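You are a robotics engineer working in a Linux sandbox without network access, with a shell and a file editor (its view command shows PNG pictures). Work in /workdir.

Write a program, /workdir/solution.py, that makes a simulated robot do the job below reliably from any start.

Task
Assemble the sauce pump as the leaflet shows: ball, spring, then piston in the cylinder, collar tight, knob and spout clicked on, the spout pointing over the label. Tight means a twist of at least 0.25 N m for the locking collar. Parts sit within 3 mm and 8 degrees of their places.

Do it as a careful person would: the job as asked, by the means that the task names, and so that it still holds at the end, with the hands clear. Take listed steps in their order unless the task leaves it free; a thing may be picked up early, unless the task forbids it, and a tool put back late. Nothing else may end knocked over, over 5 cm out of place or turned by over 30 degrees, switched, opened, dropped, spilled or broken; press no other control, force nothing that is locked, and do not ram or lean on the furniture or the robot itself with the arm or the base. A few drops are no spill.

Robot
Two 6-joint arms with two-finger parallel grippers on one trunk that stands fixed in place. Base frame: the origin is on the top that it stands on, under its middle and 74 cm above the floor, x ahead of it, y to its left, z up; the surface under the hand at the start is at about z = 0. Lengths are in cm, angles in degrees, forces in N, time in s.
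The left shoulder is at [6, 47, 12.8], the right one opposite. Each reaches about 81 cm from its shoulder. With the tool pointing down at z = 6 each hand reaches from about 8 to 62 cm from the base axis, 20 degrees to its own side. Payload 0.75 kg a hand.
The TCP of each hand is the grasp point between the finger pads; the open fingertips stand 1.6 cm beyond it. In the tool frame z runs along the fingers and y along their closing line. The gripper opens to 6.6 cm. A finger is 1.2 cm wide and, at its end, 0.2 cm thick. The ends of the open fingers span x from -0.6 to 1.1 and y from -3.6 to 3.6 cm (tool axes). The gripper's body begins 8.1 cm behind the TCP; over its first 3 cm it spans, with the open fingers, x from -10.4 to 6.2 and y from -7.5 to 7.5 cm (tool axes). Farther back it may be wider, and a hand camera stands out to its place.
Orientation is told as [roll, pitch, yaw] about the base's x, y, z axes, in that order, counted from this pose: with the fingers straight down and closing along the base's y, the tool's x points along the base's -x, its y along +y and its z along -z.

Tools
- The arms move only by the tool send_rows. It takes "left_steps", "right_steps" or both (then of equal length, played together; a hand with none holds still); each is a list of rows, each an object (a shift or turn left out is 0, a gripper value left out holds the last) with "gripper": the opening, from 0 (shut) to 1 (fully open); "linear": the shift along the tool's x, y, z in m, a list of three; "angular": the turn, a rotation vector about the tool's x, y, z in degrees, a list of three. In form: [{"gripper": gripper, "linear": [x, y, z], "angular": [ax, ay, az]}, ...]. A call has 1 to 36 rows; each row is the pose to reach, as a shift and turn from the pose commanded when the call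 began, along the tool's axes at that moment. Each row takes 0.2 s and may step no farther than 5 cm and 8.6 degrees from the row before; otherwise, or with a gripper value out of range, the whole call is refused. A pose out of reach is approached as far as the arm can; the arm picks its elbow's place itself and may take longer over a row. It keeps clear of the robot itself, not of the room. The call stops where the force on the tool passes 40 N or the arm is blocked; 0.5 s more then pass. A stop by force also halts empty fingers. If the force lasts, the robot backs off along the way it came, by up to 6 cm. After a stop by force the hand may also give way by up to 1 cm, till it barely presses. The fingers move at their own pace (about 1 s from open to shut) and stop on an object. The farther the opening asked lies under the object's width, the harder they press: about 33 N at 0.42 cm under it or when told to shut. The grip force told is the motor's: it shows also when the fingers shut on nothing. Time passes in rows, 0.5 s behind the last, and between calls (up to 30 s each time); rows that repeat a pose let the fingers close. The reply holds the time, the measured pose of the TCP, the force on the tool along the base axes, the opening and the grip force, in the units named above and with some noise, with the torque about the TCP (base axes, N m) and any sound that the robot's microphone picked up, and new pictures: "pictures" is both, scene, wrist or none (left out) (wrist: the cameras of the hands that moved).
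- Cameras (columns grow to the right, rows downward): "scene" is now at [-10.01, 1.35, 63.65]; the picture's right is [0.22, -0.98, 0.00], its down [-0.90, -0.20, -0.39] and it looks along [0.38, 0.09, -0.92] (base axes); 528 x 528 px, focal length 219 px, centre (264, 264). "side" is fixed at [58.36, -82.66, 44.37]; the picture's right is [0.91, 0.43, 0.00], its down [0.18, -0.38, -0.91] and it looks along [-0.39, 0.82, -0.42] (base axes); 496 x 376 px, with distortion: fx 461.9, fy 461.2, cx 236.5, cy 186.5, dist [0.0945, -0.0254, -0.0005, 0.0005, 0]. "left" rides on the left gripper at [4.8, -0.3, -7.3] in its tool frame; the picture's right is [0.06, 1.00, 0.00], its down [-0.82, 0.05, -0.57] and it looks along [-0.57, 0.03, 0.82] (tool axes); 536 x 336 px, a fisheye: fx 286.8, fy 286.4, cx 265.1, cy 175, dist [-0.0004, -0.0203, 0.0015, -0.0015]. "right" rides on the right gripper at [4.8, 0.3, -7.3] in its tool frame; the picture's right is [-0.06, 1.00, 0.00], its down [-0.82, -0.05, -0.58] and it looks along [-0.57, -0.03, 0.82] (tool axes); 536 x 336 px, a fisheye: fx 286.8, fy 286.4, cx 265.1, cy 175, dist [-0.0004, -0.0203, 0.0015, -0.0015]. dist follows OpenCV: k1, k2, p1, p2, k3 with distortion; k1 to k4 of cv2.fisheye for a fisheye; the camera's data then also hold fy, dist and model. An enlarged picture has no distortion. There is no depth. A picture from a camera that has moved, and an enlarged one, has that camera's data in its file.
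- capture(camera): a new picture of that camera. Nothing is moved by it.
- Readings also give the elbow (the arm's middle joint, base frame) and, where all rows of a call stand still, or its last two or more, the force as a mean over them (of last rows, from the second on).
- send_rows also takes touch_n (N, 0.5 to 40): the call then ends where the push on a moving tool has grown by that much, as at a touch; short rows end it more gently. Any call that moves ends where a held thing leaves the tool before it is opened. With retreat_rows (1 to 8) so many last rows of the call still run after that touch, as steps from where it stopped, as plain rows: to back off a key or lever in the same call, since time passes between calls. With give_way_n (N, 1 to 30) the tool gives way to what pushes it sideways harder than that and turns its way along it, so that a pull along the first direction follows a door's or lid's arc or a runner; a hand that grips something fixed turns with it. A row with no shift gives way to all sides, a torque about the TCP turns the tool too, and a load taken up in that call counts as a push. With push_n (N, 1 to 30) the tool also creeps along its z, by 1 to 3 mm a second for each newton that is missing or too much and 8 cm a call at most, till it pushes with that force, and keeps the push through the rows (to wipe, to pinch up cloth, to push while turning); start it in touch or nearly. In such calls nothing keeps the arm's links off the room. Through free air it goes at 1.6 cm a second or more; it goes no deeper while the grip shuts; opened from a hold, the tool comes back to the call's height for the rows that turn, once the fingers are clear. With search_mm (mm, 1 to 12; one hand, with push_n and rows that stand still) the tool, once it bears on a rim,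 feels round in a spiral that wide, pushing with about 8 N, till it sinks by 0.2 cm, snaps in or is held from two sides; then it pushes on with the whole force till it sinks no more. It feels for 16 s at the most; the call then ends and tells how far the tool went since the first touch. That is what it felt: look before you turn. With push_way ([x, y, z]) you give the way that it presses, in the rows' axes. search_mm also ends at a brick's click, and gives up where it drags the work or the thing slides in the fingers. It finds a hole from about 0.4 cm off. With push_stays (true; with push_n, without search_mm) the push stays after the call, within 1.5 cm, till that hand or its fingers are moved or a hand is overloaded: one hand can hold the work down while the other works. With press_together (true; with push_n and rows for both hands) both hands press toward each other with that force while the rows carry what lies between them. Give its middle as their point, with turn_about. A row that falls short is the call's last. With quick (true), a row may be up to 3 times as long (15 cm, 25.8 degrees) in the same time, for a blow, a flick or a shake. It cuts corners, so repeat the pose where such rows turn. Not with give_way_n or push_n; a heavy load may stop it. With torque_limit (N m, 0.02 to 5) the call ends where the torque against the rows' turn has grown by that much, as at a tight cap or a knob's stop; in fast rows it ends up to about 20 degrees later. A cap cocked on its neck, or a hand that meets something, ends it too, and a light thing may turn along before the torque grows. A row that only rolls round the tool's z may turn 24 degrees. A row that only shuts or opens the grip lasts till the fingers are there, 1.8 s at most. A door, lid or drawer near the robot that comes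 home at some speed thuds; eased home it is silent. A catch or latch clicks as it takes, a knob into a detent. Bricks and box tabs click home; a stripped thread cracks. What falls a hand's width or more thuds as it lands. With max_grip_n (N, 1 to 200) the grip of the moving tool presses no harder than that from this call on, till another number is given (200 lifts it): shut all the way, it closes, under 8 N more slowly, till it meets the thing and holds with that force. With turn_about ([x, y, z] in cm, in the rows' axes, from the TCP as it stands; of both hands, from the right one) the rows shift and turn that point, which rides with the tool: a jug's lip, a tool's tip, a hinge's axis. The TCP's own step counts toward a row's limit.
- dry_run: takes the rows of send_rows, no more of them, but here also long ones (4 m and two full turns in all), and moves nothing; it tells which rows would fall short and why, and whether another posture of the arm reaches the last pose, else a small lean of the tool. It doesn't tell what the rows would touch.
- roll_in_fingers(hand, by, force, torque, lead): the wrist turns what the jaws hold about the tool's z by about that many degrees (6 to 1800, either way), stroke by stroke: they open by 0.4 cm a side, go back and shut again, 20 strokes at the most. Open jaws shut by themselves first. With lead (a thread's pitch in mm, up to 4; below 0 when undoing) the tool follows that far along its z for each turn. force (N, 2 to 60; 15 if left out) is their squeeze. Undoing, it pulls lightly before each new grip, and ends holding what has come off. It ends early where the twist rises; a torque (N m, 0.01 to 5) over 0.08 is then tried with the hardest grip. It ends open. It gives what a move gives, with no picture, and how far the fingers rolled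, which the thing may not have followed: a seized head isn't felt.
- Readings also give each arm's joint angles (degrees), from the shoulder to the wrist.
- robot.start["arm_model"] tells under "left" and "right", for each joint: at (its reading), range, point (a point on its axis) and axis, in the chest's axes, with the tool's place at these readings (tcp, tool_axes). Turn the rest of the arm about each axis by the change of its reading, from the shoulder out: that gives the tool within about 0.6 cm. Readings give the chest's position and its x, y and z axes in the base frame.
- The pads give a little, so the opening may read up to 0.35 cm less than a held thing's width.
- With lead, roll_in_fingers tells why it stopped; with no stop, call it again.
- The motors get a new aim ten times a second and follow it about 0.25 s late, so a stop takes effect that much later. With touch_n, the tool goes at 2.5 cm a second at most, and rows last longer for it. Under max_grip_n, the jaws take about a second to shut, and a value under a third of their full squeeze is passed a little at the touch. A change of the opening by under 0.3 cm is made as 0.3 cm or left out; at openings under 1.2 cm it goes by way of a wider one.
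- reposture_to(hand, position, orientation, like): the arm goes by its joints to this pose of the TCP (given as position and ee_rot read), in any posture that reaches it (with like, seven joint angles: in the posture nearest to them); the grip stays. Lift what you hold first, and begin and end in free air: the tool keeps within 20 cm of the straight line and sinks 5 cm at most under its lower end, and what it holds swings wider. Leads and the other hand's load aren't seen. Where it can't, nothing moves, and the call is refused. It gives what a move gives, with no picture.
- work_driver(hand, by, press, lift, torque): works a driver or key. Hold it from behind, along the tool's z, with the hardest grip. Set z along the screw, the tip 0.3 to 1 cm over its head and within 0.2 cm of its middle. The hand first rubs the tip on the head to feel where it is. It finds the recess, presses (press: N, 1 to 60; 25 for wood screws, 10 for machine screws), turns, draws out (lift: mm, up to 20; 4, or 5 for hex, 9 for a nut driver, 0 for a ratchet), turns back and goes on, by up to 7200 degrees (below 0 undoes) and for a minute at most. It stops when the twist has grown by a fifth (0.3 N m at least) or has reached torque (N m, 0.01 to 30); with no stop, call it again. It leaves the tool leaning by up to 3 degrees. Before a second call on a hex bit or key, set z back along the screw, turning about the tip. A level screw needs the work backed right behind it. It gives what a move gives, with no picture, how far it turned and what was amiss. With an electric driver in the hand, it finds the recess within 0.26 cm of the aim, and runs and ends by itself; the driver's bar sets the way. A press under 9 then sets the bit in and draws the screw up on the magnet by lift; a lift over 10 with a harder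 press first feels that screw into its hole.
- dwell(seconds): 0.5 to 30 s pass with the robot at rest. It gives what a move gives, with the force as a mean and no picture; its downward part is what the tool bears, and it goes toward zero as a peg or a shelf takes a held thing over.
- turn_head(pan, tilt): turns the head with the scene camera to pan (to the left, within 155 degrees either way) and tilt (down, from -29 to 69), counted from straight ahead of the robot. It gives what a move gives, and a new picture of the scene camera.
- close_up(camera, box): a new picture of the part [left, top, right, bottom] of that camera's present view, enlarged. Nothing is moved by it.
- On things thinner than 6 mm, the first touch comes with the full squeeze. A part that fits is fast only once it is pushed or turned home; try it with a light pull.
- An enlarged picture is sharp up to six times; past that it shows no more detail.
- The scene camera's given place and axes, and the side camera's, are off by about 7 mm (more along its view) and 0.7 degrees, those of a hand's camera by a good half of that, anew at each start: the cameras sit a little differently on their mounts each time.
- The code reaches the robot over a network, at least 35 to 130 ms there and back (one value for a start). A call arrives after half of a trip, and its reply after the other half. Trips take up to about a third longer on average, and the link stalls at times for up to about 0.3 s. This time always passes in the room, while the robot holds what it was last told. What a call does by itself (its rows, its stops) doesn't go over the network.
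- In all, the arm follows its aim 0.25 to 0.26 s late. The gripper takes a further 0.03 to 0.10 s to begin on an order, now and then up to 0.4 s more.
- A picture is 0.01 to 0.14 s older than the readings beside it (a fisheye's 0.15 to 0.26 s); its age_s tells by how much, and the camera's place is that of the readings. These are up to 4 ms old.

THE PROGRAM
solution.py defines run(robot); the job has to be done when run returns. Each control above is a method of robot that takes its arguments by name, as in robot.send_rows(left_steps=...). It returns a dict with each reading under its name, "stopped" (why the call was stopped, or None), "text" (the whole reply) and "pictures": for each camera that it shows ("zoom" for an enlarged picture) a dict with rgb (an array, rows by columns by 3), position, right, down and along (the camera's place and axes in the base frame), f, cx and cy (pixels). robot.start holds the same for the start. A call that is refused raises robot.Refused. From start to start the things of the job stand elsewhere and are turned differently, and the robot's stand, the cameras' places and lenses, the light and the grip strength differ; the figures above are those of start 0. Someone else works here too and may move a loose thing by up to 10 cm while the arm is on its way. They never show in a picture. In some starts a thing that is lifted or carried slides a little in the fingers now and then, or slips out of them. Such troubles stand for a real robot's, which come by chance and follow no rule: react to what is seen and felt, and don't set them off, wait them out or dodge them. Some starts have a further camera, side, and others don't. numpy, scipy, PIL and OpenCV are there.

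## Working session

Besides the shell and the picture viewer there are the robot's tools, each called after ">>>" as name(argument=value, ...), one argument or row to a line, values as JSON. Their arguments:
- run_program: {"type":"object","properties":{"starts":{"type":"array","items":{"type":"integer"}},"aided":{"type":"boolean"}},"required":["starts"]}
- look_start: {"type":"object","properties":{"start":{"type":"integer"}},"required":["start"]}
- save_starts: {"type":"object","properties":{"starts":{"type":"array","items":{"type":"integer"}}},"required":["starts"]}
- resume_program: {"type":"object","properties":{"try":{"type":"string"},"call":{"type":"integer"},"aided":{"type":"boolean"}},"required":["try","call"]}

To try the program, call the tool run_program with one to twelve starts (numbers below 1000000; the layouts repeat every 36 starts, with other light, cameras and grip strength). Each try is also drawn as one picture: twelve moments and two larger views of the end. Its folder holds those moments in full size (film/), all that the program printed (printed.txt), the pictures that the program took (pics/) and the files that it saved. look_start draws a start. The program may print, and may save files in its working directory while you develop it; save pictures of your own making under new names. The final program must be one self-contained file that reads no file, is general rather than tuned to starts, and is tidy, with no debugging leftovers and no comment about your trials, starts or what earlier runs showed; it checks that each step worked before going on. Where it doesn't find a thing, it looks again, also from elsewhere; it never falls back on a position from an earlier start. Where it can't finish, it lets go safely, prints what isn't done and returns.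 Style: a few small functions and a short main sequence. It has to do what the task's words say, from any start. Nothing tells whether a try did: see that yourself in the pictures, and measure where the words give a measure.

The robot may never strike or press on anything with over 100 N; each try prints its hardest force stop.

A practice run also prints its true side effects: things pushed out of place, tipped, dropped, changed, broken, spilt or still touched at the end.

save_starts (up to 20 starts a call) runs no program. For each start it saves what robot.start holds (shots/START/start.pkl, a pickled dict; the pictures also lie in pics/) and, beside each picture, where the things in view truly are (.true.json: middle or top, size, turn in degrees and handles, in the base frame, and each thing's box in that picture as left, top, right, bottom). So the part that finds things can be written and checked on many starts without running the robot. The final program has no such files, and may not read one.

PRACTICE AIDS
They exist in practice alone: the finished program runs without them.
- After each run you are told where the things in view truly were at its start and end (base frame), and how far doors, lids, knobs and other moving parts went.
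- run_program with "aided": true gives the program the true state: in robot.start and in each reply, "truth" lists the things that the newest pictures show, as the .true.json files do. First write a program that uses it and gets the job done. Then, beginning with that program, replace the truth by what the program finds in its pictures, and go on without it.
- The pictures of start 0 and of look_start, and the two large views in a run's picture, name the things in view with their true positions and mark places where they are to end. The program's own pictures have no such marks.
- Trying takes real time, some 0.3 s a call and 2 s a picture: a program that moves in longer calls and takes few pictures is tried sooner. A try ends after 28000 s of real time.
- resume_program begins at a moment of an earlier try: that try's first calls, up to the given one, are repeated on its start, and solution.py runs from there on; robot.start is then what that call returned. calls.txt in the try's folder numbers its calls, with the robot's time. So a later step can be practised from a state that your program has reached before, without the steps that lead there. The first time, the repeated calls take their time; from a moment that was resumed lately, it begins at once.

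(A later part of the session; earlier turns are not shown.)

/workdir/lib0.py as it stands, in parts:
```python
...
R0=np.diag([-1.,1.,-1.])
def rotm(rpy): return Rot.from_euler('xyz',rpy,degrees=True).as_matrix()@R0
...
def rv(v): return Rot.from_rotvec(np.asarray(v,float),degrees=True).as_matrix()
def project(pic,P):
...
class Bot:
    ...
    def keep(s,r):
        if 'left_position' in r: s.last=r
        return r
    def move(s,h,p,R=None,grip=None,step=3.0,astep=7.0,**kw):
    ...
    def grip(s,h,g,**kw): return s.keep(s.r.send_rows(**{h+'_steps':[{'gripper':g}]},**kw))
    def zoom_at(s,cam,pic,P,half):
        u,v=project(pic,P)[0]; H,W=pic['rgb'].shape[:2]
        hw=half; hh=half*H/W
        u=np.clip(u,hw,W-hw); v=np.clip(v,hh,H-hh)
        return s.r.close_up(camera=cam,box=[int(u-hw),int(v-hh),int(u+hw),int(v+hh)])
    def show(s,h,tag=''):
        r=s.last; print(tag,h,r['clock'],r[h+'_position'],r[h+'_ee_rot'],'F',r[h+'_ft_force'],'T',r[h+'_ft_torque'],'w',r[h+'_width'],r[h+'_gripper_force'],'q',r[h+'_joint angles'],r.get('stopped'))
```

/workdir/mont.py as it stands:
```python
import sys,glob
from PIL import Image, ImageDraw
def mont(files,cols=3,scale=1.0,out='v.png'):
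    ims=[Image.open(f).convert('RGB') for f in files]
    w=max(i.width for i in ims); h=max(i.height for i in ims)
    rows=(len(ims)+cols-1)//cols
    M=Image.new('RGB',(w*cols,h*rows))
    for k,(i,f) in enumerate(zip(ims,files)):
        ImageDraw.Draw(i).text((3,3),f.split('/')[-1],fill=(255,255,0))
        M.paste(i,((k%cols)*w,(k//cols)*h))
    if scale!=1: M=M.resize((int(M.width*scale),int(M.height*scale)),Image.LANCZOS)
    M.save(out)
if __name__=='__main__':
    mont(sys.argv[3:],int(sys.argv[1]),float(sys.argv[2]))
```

View /workdir/v.png

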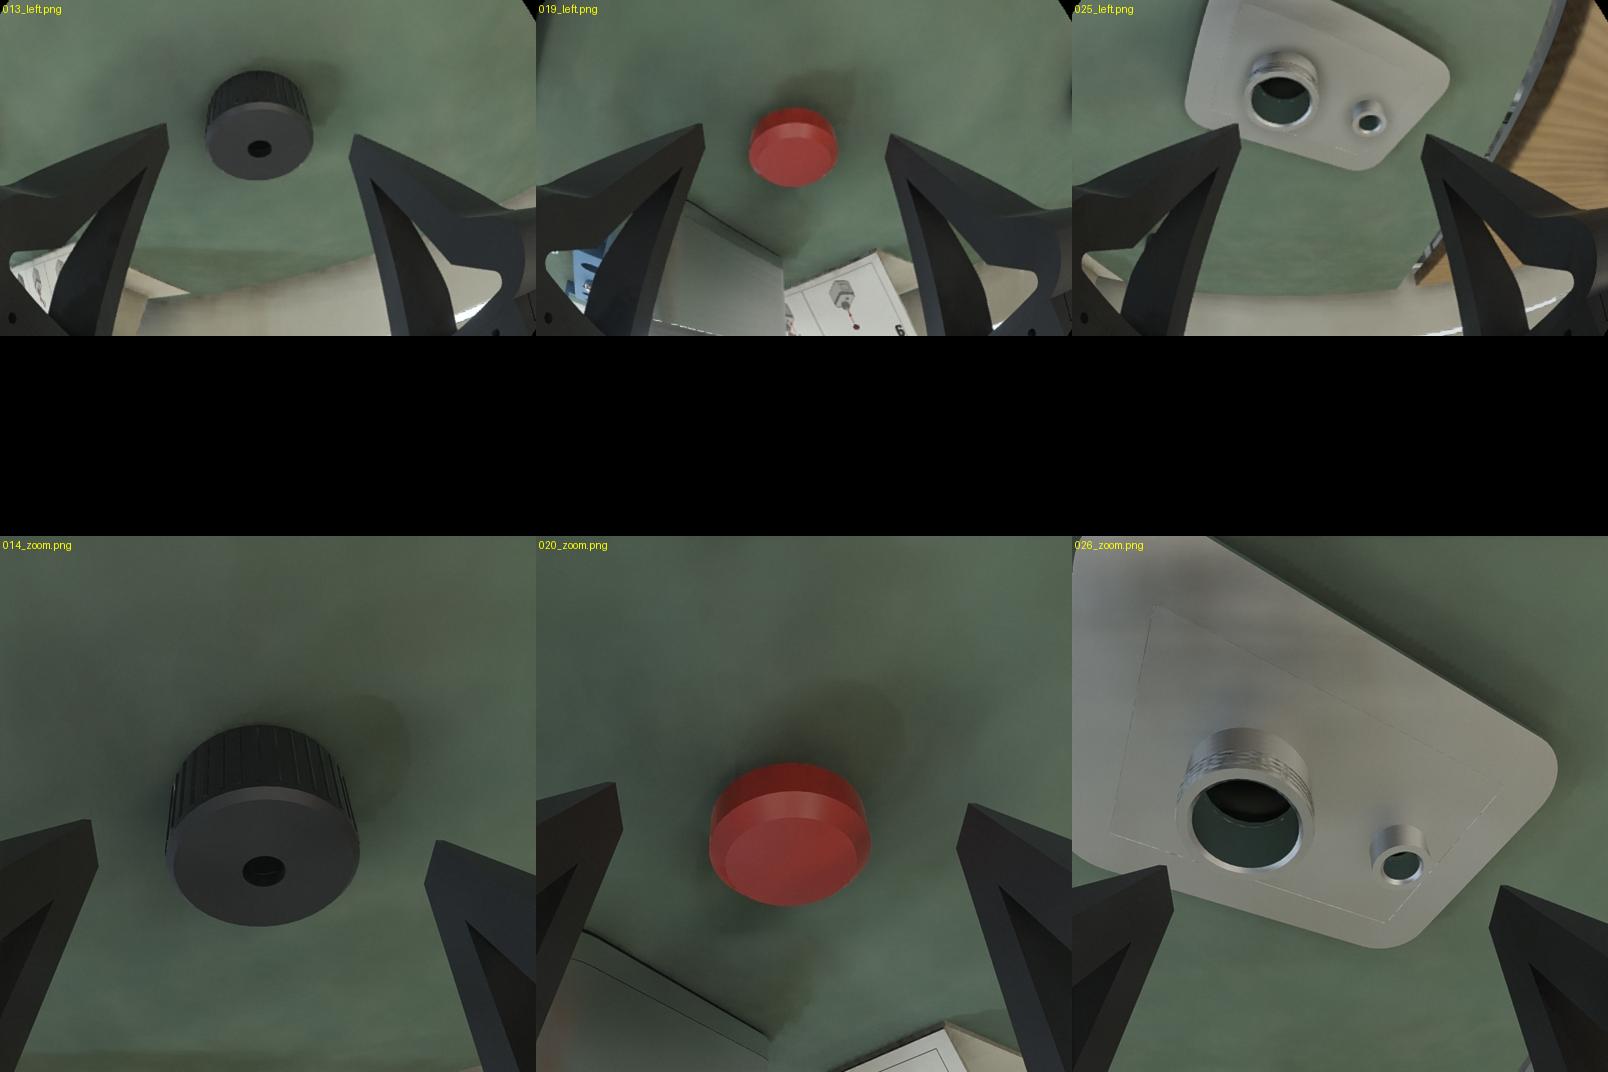

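```bash
cd /workdir; cat > exp/e2.py <<'E'
def run(robot):
    t0=time.time()
    b=Bot(robot)
    T={t['name']:t for t in robot.start['truth']}
    side=robot.start['pictures']['side']
    b.move('left',[30,30,25],rotm([0,0,0]))
    for yaw in (25,115):
        b.move('right',[28,-42,14],rotm([0,0,yaw])); b.move('right',[28,-42,14],rotm([0,0,yaw])); b.show('right')
        b.zoom_at('side',side,np.array([28,-42,22]),150)
        b.zoom_at('side',side,np.array([28,-42,16.5]),70)
    b.move('right',[28,-42,14],rotm([0,0,0]))
    for g in (1,0.3,0):
        b.grip('right',g); b.show('right')
        robot.capture(camera='right')
        robot.close_up(camera='right',box=[148,60,388,300])
    b.grip('right',1)
    # stand: grip the long wall that is nearer to the right arm
    c=np.array(T['sauce pump stand']['centre']); yaw=T['sauce pump stand']['yaw']
    ex=np.array([np.cos(np.radians(yaw)),np.sin(np.radians(yaw)),0])
    p=c+ex*5.3; p[2]=7.5
    R=rotm([0,0,yaw+90])
    b.move('right',[28,-42,22],rotm([0,0,0]))
    b.move('right',p+[0,0,12],R); b.move('right',p+[0,0,5],R); b.move('right',p,R,step=1,pictures='wrist'); b.show('right','at')
    b.grip('right',0); b.show('right','shut')
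    b.keep(robot.dwell(seconds=1)); b.show('right','dwell')
    r=b.move('right',p+[0,0,5],R,step=0.5,pictures='both'); b.show('right','lifted')
    print([t for t in r['truth'] if 'stand' in t['name']])
    b.keep(robot.dwell(seconds=1)); b.show('right','dwell')
    b.zoom_at('side',side,c+[0,0,5],90)
    q=p+[0,10,0]
    R2=rotm([0,0,yaw+90+50])
    b.move('right',q+[0,0,5],R2,step=1); b.show('right','moved')
    b.move('right',q,R2,step=0.5); b.show('right','down')
    b.grip('right',0.6)
    b.move('right',q+[0,0,10],R2,pictures='scene')
    print(time.time()-t0)
E
cat lib0.py exp/e2.py > solution.py
```

```text
(no output)
```

>>> run_program(
  starts=[0],
  aided=true,
)

```text
start 0: the program ran to its end; ended at 42 s after 33 calls; force stops 0; side effects: none; picture: runs/006_start0/film.png
truly, at the start (base frame, cm): sauce pump stand middle [37.2, -12.0, 4.3], turned -108.0 degrees; sauce jar middle [13.8, 3.4, 4.3], turned -94.0 degrees; pump lid middle [25.9, 42.4, 1.6], turned 153.0 degrees; pump cylinder middle [17.7, -24.4, 5.4], turned 126.0 degrees; valve ball middle [28.5, -28.0, 2.8], turned -90.0 degrees; pump spring middle [24.4, -12.4, 2.4], turned 117.0 degrees; pump piston middle [6.7, -25.3, 3.9], turned -130.0 degrees; locking collar middle [47.6, 21.6, 1.4], turned -48.0 degrees; plunger knob middle [35.1, 3.9, 1.4], turned -126.0 degrees; pump spout middle [39.0, -28.3, 0.9], turned 104.0 degrees; leaflet middle [59.9, -23.9, 13.3], turned -92.0 degrees
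truly, at the end (base frame, cm): sauce pump stand middle [34.9, -2.5, 5.5], turned -61.0 degrees; sauce jar middle [13.8, 3.4, 4.3], turned -94.0 degrees; pump lid middle [25.9, 42.4, 1.6], turned 153.0 degrees; pump cylinder middle [17.7, -24.4, 5.4], turned 126.0 degrees; valve ball middle [28.5, -28.0, 2.8], turned -90.0 degrees; pump spring middle [24.4, -12.4, 2.4], turned 117.0 degrees; pump piston middle [6.7, -25.3, 3.9], turned -130.0 degrees; locking collar middle [47.6, 21.6, 1.4], turned -48.0 degrees; plunger knob middle [35.4, 4.9, 1.6], turned -128.0 degrees; pump spout middle [39.0, -28.3, 0.9], turned 104.0 degrees; leaflet middle [59.9, -23.9, 13.3], turned -92.0 degrees
 right 5.7 [28.01, -41.94, 13.97] [0.4, -0.1, 25.1] F [9.6, 3.4, 3.8] T [0.05, 0.22, -0.07] w 6.59 0.0 q [12.6, -22.7, 0.0, 129.8, 0.4, 72.9, -12.6] None
 right 9.9 [27.91, -42.08, 14.0] [0.0, 0.3, 115.1] F [5.8, -0.4, 0.8] T [-0.03, 0.12, 0.02] w 6.59 0.1 q [13.0, -23.0, 0.0, 130.0, -0.4, 72.9, -102.0] None
 right 14.8 [27.87, -41.91, 14.03] [0.3, 0.0, 0.2] F [-1.5, -1.8, -0.9] T [0.01, 0.19, -0.01] w 6.59 0.1 q [12.9, -23.0, 0.0, 130.0, 0.3, 73.0, 12.6] None
 right 16.4 [27.88, -41.91, 14.04] [0.3, -0.1, 0.2] F [2.4, -0.4, -0.5] T [0.01, 0.11, 0.01] w 2.03 0.0 q [12.9, -23.0, 0.0, 130.0, 0.3, 73.0, 12.6] None
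 right 17.5 [27.89, -41.91, 14.05] [0.3, -0.1, 0.2] F [1.5, 0.7, -0.5] T [-0.01, 0.1, 0.02] w 0.0 24.9 q [12.9, -23.0, 0.0, 130.0, 0.3, 73.0, 12.6] None
at right 25.8 [35.54, -16.89, 7.45] [0.3, 0.0, -18.2] F [1.8, 2.4, 4.3] T [-0.18, 0.2, -0.03] w 6.59 0.0 q [45.5, 17.4, 0.0, 96.6, 0.2, 65.7, 63.5] None
shut right 27.4 [35.6, -16.88, 7.23] [0.2, -0.2, -17.2] F [0.9, 1.2, 5.4] T [-0.02, 0.26, 0.26] w 0.2 33.1 q [45.5, 17.7, 0.0, 96.6, -0.1, 65.4, 62.8] None
dwell right 28.9 [35.6, -16.88, 7.23] [0.2, -0.2, -17.2] F [1.5, 1.6, 5.4] T [0.09, 0.24, 0.27] w 0.2 33.6 q [45.6, 17.7, 0.0, 96.7, -0.1, 65.4, 62.7] None
lifted right 31.7 [35.02, -17.55, 9.28] [-4.1, 1.9, -19.2] F [-2.4, -1.4, -26.2] T [-0.22, -0.28, -0.12] w 0.31 33.3 q [45.4, 17.7, 0.0, 92.6, 0.0, 74.3, 64.5] None
[{'name': 'sauce pump stand', 'centre': [36.6, -13.3, 5.2], 'size': [10.8, 14.4, 8.5], 'yaw': -111.0, 'tilt': 12, 'foot_top_z': [0.0, 10.5]}]
dwell right 33.3 [35.06, -17.55, 9.35] [-4.1, 1.9, -19.2] F [-2.4, 0.5, -24.6] T [-0.24, -0.27, -0.07] w 0.31 33.1 q [45.4, 17.7, 0.0, 92.5, 0.0, 74.4, 64.5] None
moved right 36.2 [35.83, -7.43, 13.81] [-0.7, -1.2, 31.8] F [-13.8, -19.1, -21.8] T [-0.59, -0.68, -0.01] w 0.31 33.1 q [53.4, 28.1, 0.0, 67.1, -1.0, 84.0, 21.7] None
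down right 39.4 [36.14, -6.65, 9.37] [0.7, -2.3, 32.1] F [3.3, -0.9, 1.2] T [-0.24, -0.13, 0.06] w 0.16 32.9 q [53.3, 30.2, 0.0, 72.2, -0.2, 75.3, 21.2] None
39.24895691871643
```

```bash
cd /workdir; d=$(ls -d runs/* | tail -1); cat $d/printed.txt; python3 mont.py 4 0.75 $(ls $d/pics/*.png | grep -v 000_)
```

```text
 right 5.7 [28.01, -41.94, 13.97] [0.4, -0.1, 25.1] F [9.6, 3.4, 3.8] T [0.05, 0.22, -0.07] w 6.59 0.0 q [12.6, -22.7, 0.0, 129.8, 0.4, 72.9, -12.6] None
 right 9.9 [27.91, -42.08, 14.0] [0.0, 0.3, 115.1] F [5.8, -0.4, 0.8] T [-0.03, 0.12, 0.02] w 6.59 0.1 q [13.0, -23.0, 0.0, 130.0, -0.4, 72.9, -102.0] None
 right 14.8 [27.87, -41.91, 14.03] [0.3, 0.0, 0.2] F [-1.5, -1.8, -0.9] T [0.01, 0.19, -0.01] w 6.59 0.1 q [12.9, -23.0, 0.0, 130.0, 0.3, 73.0, 12.6] None
 right 16.4 [27.88, -41.91, 14.04] [0.3, -0.1, 0.2] F [2.4, -0.4, -0.5] T [0.01, 0.11, 0.01] w 2.03 0.0 q [12.9, -23.0, 0.0, 130.0, 0.3, 73.0, 12.6] None
 right 17.5 [27.89, -41.91, 14.05] [0.3, -0.1, 0.2] F [1.5, 0.7, -0.5] T [-0.01, 0.1, 0.02] w 0.0 24.9 q [12.9, -23.0, 0.0, 130.0, 0.3, 73.0, 12.6] None
at right 25.8 [35.54, -16.89, 7.45] [0.3, 0.0, -18.2] F [1.8, 2.4, 4.3] T [-0.18, 0.2, -0.03] w 6.59 0.0 q [45.5, 17.4, 0.0, 96.6, 0.2, 65.7, 63.5] None
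shut right 27.4 [35.6, -16.88, 7.23] [0.2, -0.2, -17.2] F [0.9, 1.2, 5.4] T [-0.02, 0.26, 0.26] w 0.2 33.1 q [45.5, 17.7, 0.0, 96.6, -0.1, 65.4, 62.8] None
dwell right 28.9 [35.6, -16.88, 7.23] [0.2, -0.2, -17.2] F [1.5, 1.6, 5.4] T [0.09, 0.24, 0.27] w 0.2 33.6 q [45.6, 17.7, 0.0, 96.7, -0.1, 65.4, 62.7] None
lifted right 31.7 [35.02, -17.55, 9.28] [-4.1, 1.9, -19.2] F [-2.4, -1.4, -26.2] T [-0.22, -0.28, -0.12] w 0.31 33.3 q [45.4, 17.7, 0.0, 92.6, 0.0, 74.3, 64.5] None
[{'name': 'sauce pump stand', 'centre': [36.6, -13.3, 5.2], 'size': [10.8, 14.4, 8.5], 'yaw': -111.0, 'tilt': 12, 'foot_top_z': [0.0, 10.5]}]
dwell right 33.3 [35.06, -17.55, 9.35] [-4.1, 1.9, -19.2] F [-2.4, 0.5, -24.6] T [-0.24, -0.27, -0.07] w 0.31 33.1 q [45.4, 17.7, 0.0, 92.5, 0.0, 74.4, 64.5] None
moved right 36.2 [35.83, -7.43, 13.81] [-0.7, -1.2, 31.8] F [-13.8, -19.1, -21.8] T [-0.59, -0.68, -0.01] w 0.31 33.1 q [53.4, 28.1, 0.0, 67.1, -1.0, 84.0, 21.7] None
down right 39.4 [36.14, -6.65, 9.37] [0.7, -2.3, 32.1] F [3.3, -0.9, 1.2] T [-0.24, -0.13, 0.06] w 0.16 32.9 q [53.3, 30.2, 0.0, 72.2, -0.2, 75.3, 21.2] None
39.24895691871643
```

View /workdir/v.png

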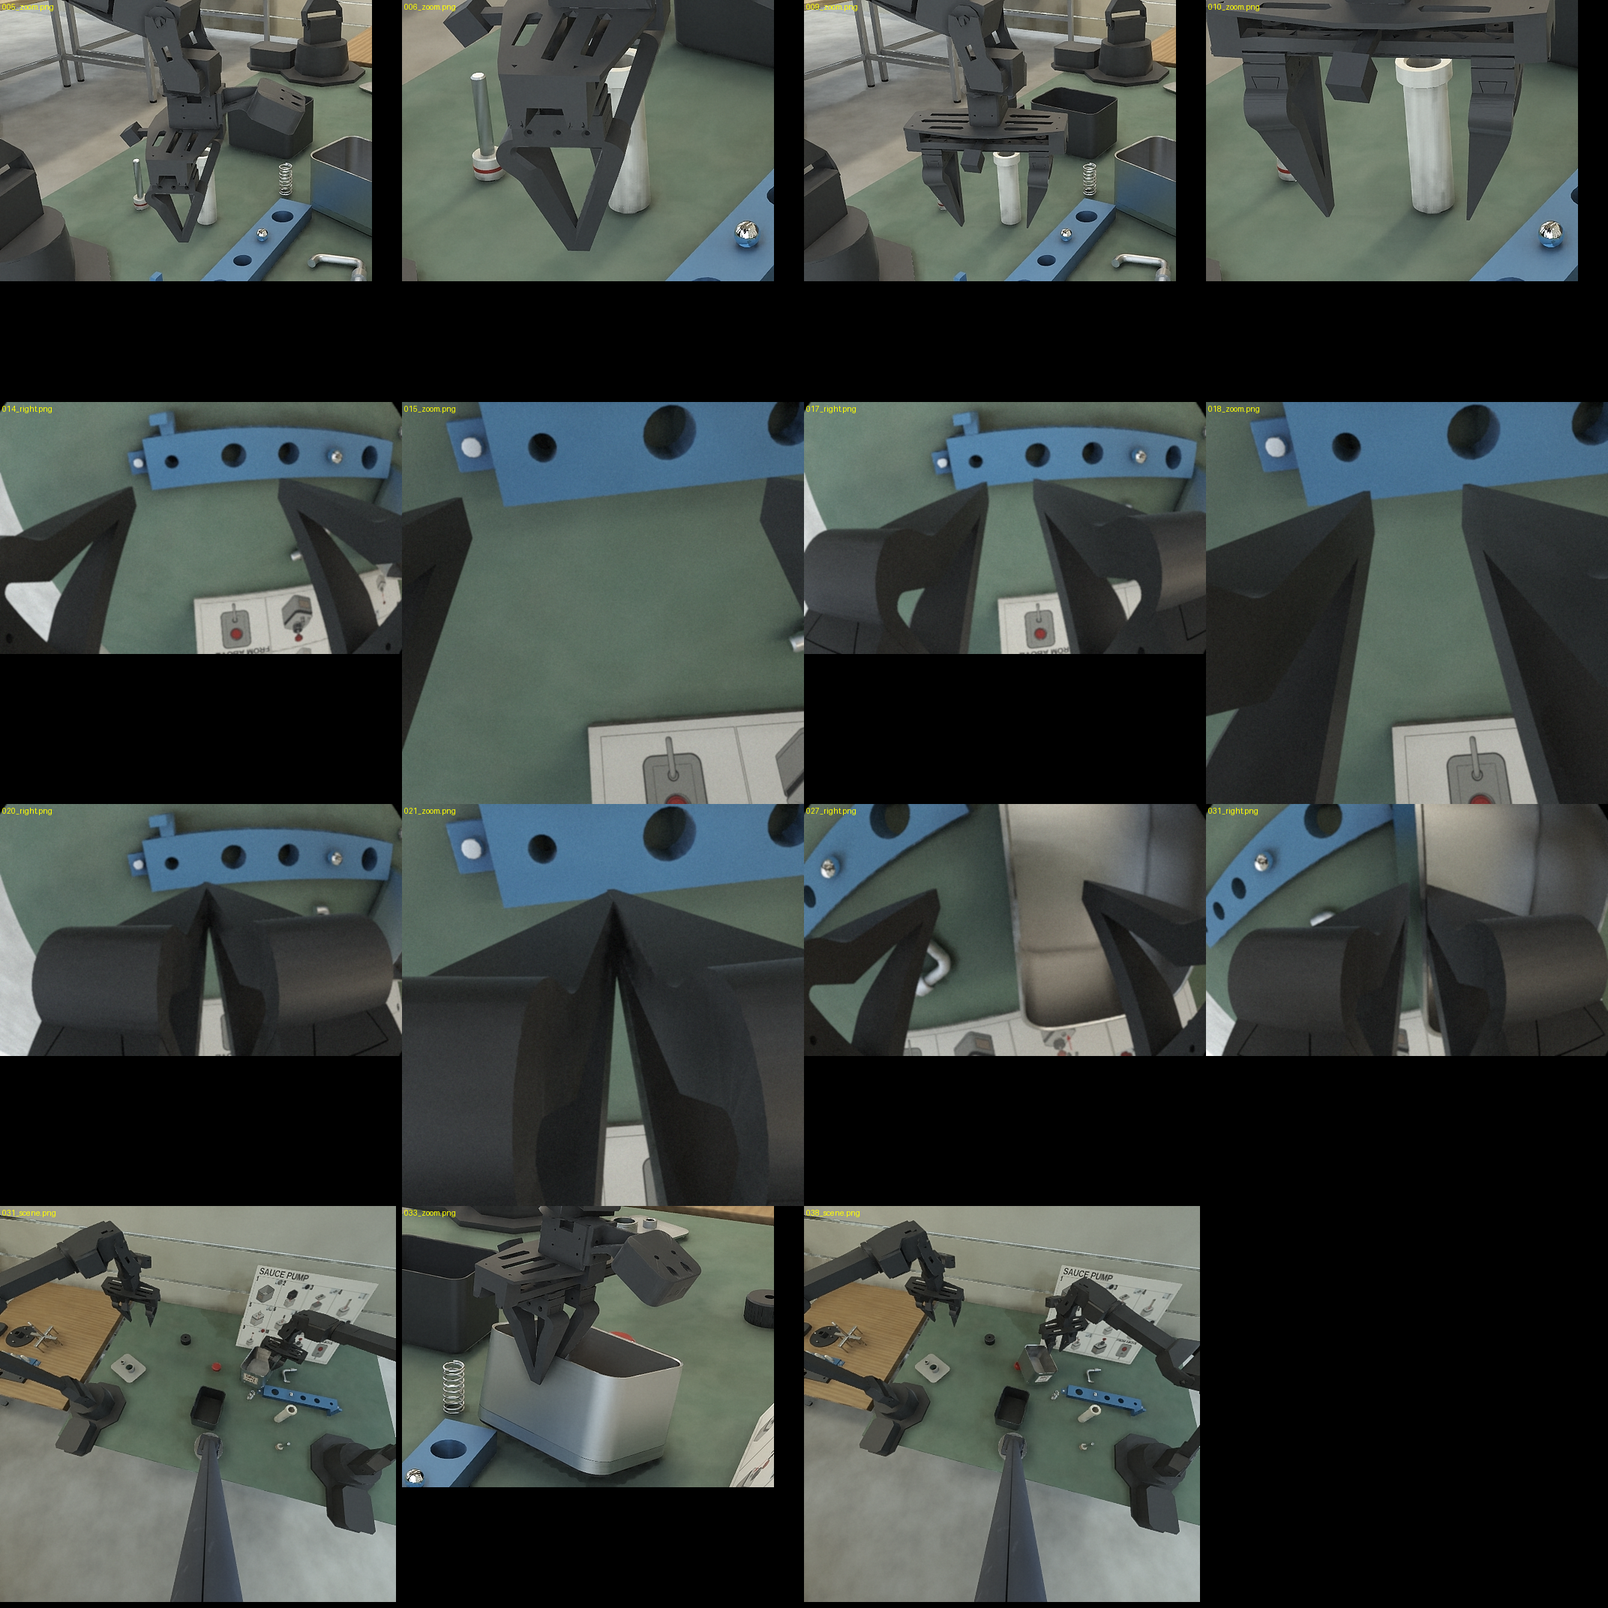

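```bash
cd /workdir; cat > exp/e3.py <<'E'
def run(robot):
    # geometry data: hand-camera views round each part, and undersides
    b=Bot(robot)
    T={t['name']:t for t in robot.start['truth']}
    side=robot.start['pictures']['side']
    D=[]
    def rec(tag,r,h=None):
        D.append(dict(tag=tag,pic=r['pictures']['zoom'],hand=h,read={k:v for k,v in b.last.items() if k not in('pictures','text','arm_model')},truth=r.get('truth')))
    b.move('right',[22,-47,28],rotm([0,0,0])); b.move('left',[22,47,28],rotm([0,0,0]))
    sc=robot.turn_head(pan=0,tilt=60)['pictures']['scene']
    for n,t in T.items():
        if n=='leaflet' or 'rotor' in n: continue
        big=max(t['size'])>12
        rec('scene '+n,b.zoom_at('scene',sc,np.array(t['centre']),44))
        rec('side '+n,b.zoom_at('side',side,np.array(t['centre']),62 if big else 42))
    c=np.array(T['pump lid']['centre'])
    rng=np.random.default_rng(0)
    def look(h,name,yaw,tilt,dist,rad):
        c=np.array(T[name]['centre'])
        R=rotm([0,0,yaw])@rv([0,-tilt,0])*1
        R=rv([0,0,yaw])@rv([0,-tilt,0])@R0
        al=R@np.array([-0.34,0,0.94])
        p=c-al*dist-R@np.array([4.8,0,-7.3])
        b.move(h,p,R); r=b.move(h,p,R,pictures='wrist'); b.show(h,name)
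        pic=r['pictures'][h]
        D.append(dict(tag='fish '+name,pic=pic,hand=h,read={k:v for k,v in b.last.items() if k not in('pictures','text','arm_model')}))
        u,v=project(pic,c)[0]; half=287*rad/dist+25
        rec('hand '+name,robot.close_up(camera=h,box=[int(max(0,u-half)),int(max(0,v-half)),int(min(536,u+half)),int(min(336,v+half))]),h)
    for yaw,tilt,dist in [(0,0,25),(50,0,25),(100,0,25),(-50,0,25),(-100,0,25),(0,0,25),(0,-20,25),(0,20,25),(-60,35,24),(0,0,32),(0,0,20)]:
        look('left','pump lid',yaw,tilt,dist,8)
    b.move('left',[30,30,20],rotm([0,0,0]))
    for yaw,tilt,dist in [(-30,10,16),(-30,35,16)]: look('left','locking collar',yaw,tilt,dist,3)
    for yaw,tilt,dist in [(-70,10,17),(-80,40,19)]: look('left','plunger knob',yaw,tilt,dist,3)
    b.move('left',[25,20,25],rotm([0,0,-60]))
    for yaw,tilt,dist in [(-80,0,30),(-80,20,30),(-20,0,30)]: look('left','sauce jar',yaw,tilt,dist,9)
    for yaw,tilt,dist in [(-60,20,32),(-60,35,32)]: look('left','sauce pump stand',yaw,tilt,dist,9)
    b.move('left',[25,35,28],rotm([0,0,0]))
    for n,dist,rad in [('pump piston',22,3),('pump cylinder',24,4),('pump spring',25,2),('pump spout',20,4),('valve ball',24,1)]:
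        for yaw,tilt in [(50,0),(50,25)]: look('right',n,yaw,tilt,dist,rad)
    pickle.dump(D,open('geo.pkl','wb'))
E
cat lib0.py exp/e3.py > solution.py
```

```text
(no output)
```

>>> run_program(
  starts=[0],
  aided=true,
)

```text
start 0: the program ran to its end; ended at 98 s after 116 calls; force stops 0; side effects: none; picture: runs/007_start0/film.png
truly, at the start (base frame, cm): sauce pump stand middle [37.2, -12.0, 4.3], turned -108.0 degrees; sauce jar middle [13.8, 3.4, 4.3], turned -94.0 degrees; pump lid middle [25.9, 42.4, 1.6], turned 153.0 degrees; pump cylinder middle [17.7, -24.4, 5.4], turned 126.0 degrees; valve ball middle [28.5, -28.0, 2.8], turned -90.0 degrees; pump spring middle [24.4, -12.4, 2.4], turned 117.0 degrees; pump piston middle [6.7, -25.3, 3.9], turned -130.0 degrees; locking collar middle [47.6, 21.6, 1.4], turned -48.0 degrees; plunger knob middle [35.1, 3.9, 1.4], turned -126.0 degrees; pump spout middle [39.0, -28.3, 0.9], turned 104.0 degrees; leaflet middle [59.9, -23.9, 13.3], turned -92.0 degrees
truly, at the end (base frame, cm): sauce pump stand middle [37.2, -12.0, 4.3], turned -108.0 degrees; sauce jar middle [13.8, 3.4, 4.3], turned -94.0 degrees; pump lid middle [25.9, 42.4, 1.6], turned 153.0 degrees; pump cylinder middle [17.7, -24.4, 5.4], turned 126.0 degrees; valve ball middle [28.5, -28.0, 2.8], turned -90.0 degrees; pump spring middle [24.4, -12.4, 2.4], turned 117.0 degrees; pump piston middle [6.7, -25.3, 3.9], turned -130.0 degrees; locking collar middle [47.6, 21.6, 1.4], turned -48.0 degrees; plunger knob middle [35.1, 3.9, 1.4], turned -126.0 degrees; pump spout middle [39.0, -28.3, 0.9], turned 104.0 degrees; leaflet middle [59.9, -23.9, 13.3], turned -92.0 degrees

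sauce jar left 62.5 [14.89, 11.04, 25.96] [0.9, -0.9, -76.2] F [-2.2, 8.3, -3.8] T [-0.18, -0.11, 0.0] w 6.59 0.0 q [76.6, 1.9, 0.0, 81.8, -0.9, 95.5, 0.2] None
sauce jar left 64.1 [14.89, 11.03, 25.97] [0.9, -0.9, -76.2] F [-1.0, 7.1, -3.8] T [-0.17, -0.11, 0.01] w 6.59 0.1 q [76.6, 1.9, 0.0, 81.7, -0.9, 95.5, 0.2] None
sauce jar left 65.8 [14.88, 11.01, 25.98] [0.9, -0.9, -76.2] F [-1.5, 5.9, -3.3] T [-0.13, -0.1, -0.02] w 6.59 0.1 q [76.6, 1.9, 0.0, 81.7, -0.9, 95.6, 0.2] None
sauce pump stand left 68.6 [30.44, -0.46, 23.58] [-0.1, -20.1, -59.9] F [-7.8, 14.4, -5.4] T [0.25, 0.22, -0.05] w 6.59 0.1 q [63.1, 22.1, 0.0, 60.3, -1.0, 77.6, 3.2] None
sauce pump stand left 70.8 [28.13, 3.78, 19.44] [-0.1, -35.3, -59.9] F [7.2, -11.6, 2.8] T [0.29, 0.17, 0.04] w 6.59 0.0 q [63.8, 3.5, 0.0, 99.2, -3.2, 42.1, 5.5] None
pump piston right 76.7 [9.56, -32.79, 20.34] [-0.1, -0.6, 36.8] F [2.0, -1.9, 5.4] T [-0.23, 0.11, 0.02] w 6.59 0.1 q [76.7, -41.6, 0.0, 129.5, -0.5, 91.8, 39.8] None
pump piston right 78.4 [9.51, -32.83, 20.28] [-0.2, -0.6, 36.8] F [0.7, -2.5, 5.0] T [-0.24, 0.13, 0.01] w 6.59 0.1 q [76.7, -41.6, 0.0, 129.6, -0.5, 91.7, 39.8] None
pump cylinder right 80.4 [15.67, -26.88, 20.59] [0.1, 0.1, 50.3] F [-4.8, -7.1, -4.5] T [-0.28, 0.03, -0.06] w 6.59 0.1 q [64.2, -25.6, 0.0, 119.2, 0.1, 86.5, 13.8] None
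pump cylinder right 82.7 [13.01, -29.89, 18.77] [0.1, -18.1, 50.1] F [3.1, 6.3, 5.8] T [-0.29, 0.16, -0.01] w 6.59 0.1 q [76.0, -45.7, 0.0, 136.2, -7.9, 73.2, 27.0] None
pump spring right 85.4 [22.06, -15.12, 18.61] [0.0, 0.1, 50.0] F [-6.7, -9.3, -5.2] T [0.21, -0.16, -0.04] w 6.59 0.1 q [63.3, 0.2, 0.0, 97.9, 0.0, 82.1, 13.2] None
pump spring right 87.7 [17.83, -20.18, 15.5] [-0.4, -25.3, 50.4] F [5.0, 9.3, 2.8] T [-0.1, 0.12, -0.01] w 6.59 0.0 q [72.8, -25.1, 0.0, 132.4, -12.8, 50.0, 28.8] None
pump spout right 91.0 [37.7, -29.89, 12.44] [0.4, 0.0, 50.1] F [-12.0, -5.1, -3.0] T [0.16, -0.17, -0.04] w 6.59 0.1 q [28.2, 3.5, 0.0, 106.0, 0.4, 70.7, -22.1] None
pump spout right 93.2 [34.69, -33.49, 10.41] [0.0, -25.4, 50.2] F [9.8, 3.8, 0.7] T [-0.1, 0.25, 0.1] w 6.59 0.1 q [16.6, -14.6, 0.0, 134.4, 21.4, 40.8, -47.5] None
valve ball right 95.6 [26.27, -30.63, 18.38] [-0.4, -0.4, 50.0] F [-6.9, -6.3, -5.9] T [0.16, -0.2, -0.05] w 6.59 0.0 q [39.2, -18.2, 0.0, 117.5, -0.3, 80.3, -10.9] None
valve ball right 97.8 [22.35, -35.21, 15.15] [0.0, -25.3, 49.9] F [5.5, 3.8, 4.6] T [-0.2, 0.23, 0.04] w 6.59 0.1 q [25.8, -46.3, 0.0, 145.2, 11.9, 58.4, -28.4] None
```

```bash
cd /workdir; d=$(ls -d runs/* | tail -1); ls $d; ls; cut -c1-110 $d/printed.txt | head -12
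```

```text
calls.txt
film
film.png
geo.pkl
pics
printed.txt
solution.py
alltruth.txt
exp
lib0.py
mont.py
pics
runs
shots
solution.py
start0
tr.py
v.png
v0.png
v1.png
v2.png
pump lid left 11.6 [22.13, 42.39, 17.76] [0.1, -0.2, 0.1] F [-0.8, 1.4, 5.6] T [0.01, 0.29, -0.08] w 6.59 0.0 
pump lid left 14.6 [23.63, 39.56, 17.72] [0.1, 0.2, 50.3] F [-4.1, 3.9, -5.0] T [-0.07, -0.06, -0.01] w 6.59 0
pump lid left 17.9 [26.74, 38.77, 17.91] [0.0, 0.2, 100.7] F [-6.1, 2.5, -3.3] T [-0.07, -0.14, -0.02] w 6.59 
pump lid left 24.0 [23.53, 45.33, 17.76] [-0.1, -0.1, -50.1] F [8.9, -0.7, 1.8] T [-0.06, -0.26, -0.03] w 6.59
pump lid left 27.1 [26.52, 46.12, 17.8] [0.0, 0.3, -100.0] F [-7.9, 0.8, -3.6] T [-0.03, 0.2, -0.04] w 6.59 0.
pump lid left 31.6 [22.17, 42.44, 17.85] [-0.1, -0.1, 0.1] F [8.4, -1.4, 2.2] T [-0.02, -0.34, -0.05] w 6.59 0
pump lid left 33.7 [27.98, 42.4, 18.11] [-0.1, 20.1, 0.1] F [-8.4, 1.8, -3.9] T [-0.11, -0.3, 0.04] w 6.59 0.1
pump lid left 36.4 [16.88, 42.38, 15.58] [0.1, -20.2, -0.3] F [7.2, -4.5, 4.3] T [-0.27, -0.1, -0.12] w 6.59 0
pump lid left 39.7 [20.14, 52.47, 12.2] [0.3, -34.7, -60.5] F [-4.0, -6.6, -3.1] T [0.19, -0.14, 0.12] w 6.59 
pump lid left 43.4 [19.85, 42.41, 24.35] [0.1, 0.0, 0.0] F [-5.9, 2.2, -7.4] T [-0.2, -0.26, 0.01] w 6.59 0.1 
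pump lid left 45.6 [23.96, 42.4, 13.0] [0.1, -0.2, 0.1] F [-1.1, -0.9, 5.4] T [0.0, 0.28, 0.09] w 6.59 0.0 q [
locking collar left 50.2 [46.22, 22.42, 8.83] [0.0, -10.3, -30.0] F [0.1, -0.8, 2.9] T [0.17, 0.18, 0.01] w 6.
```

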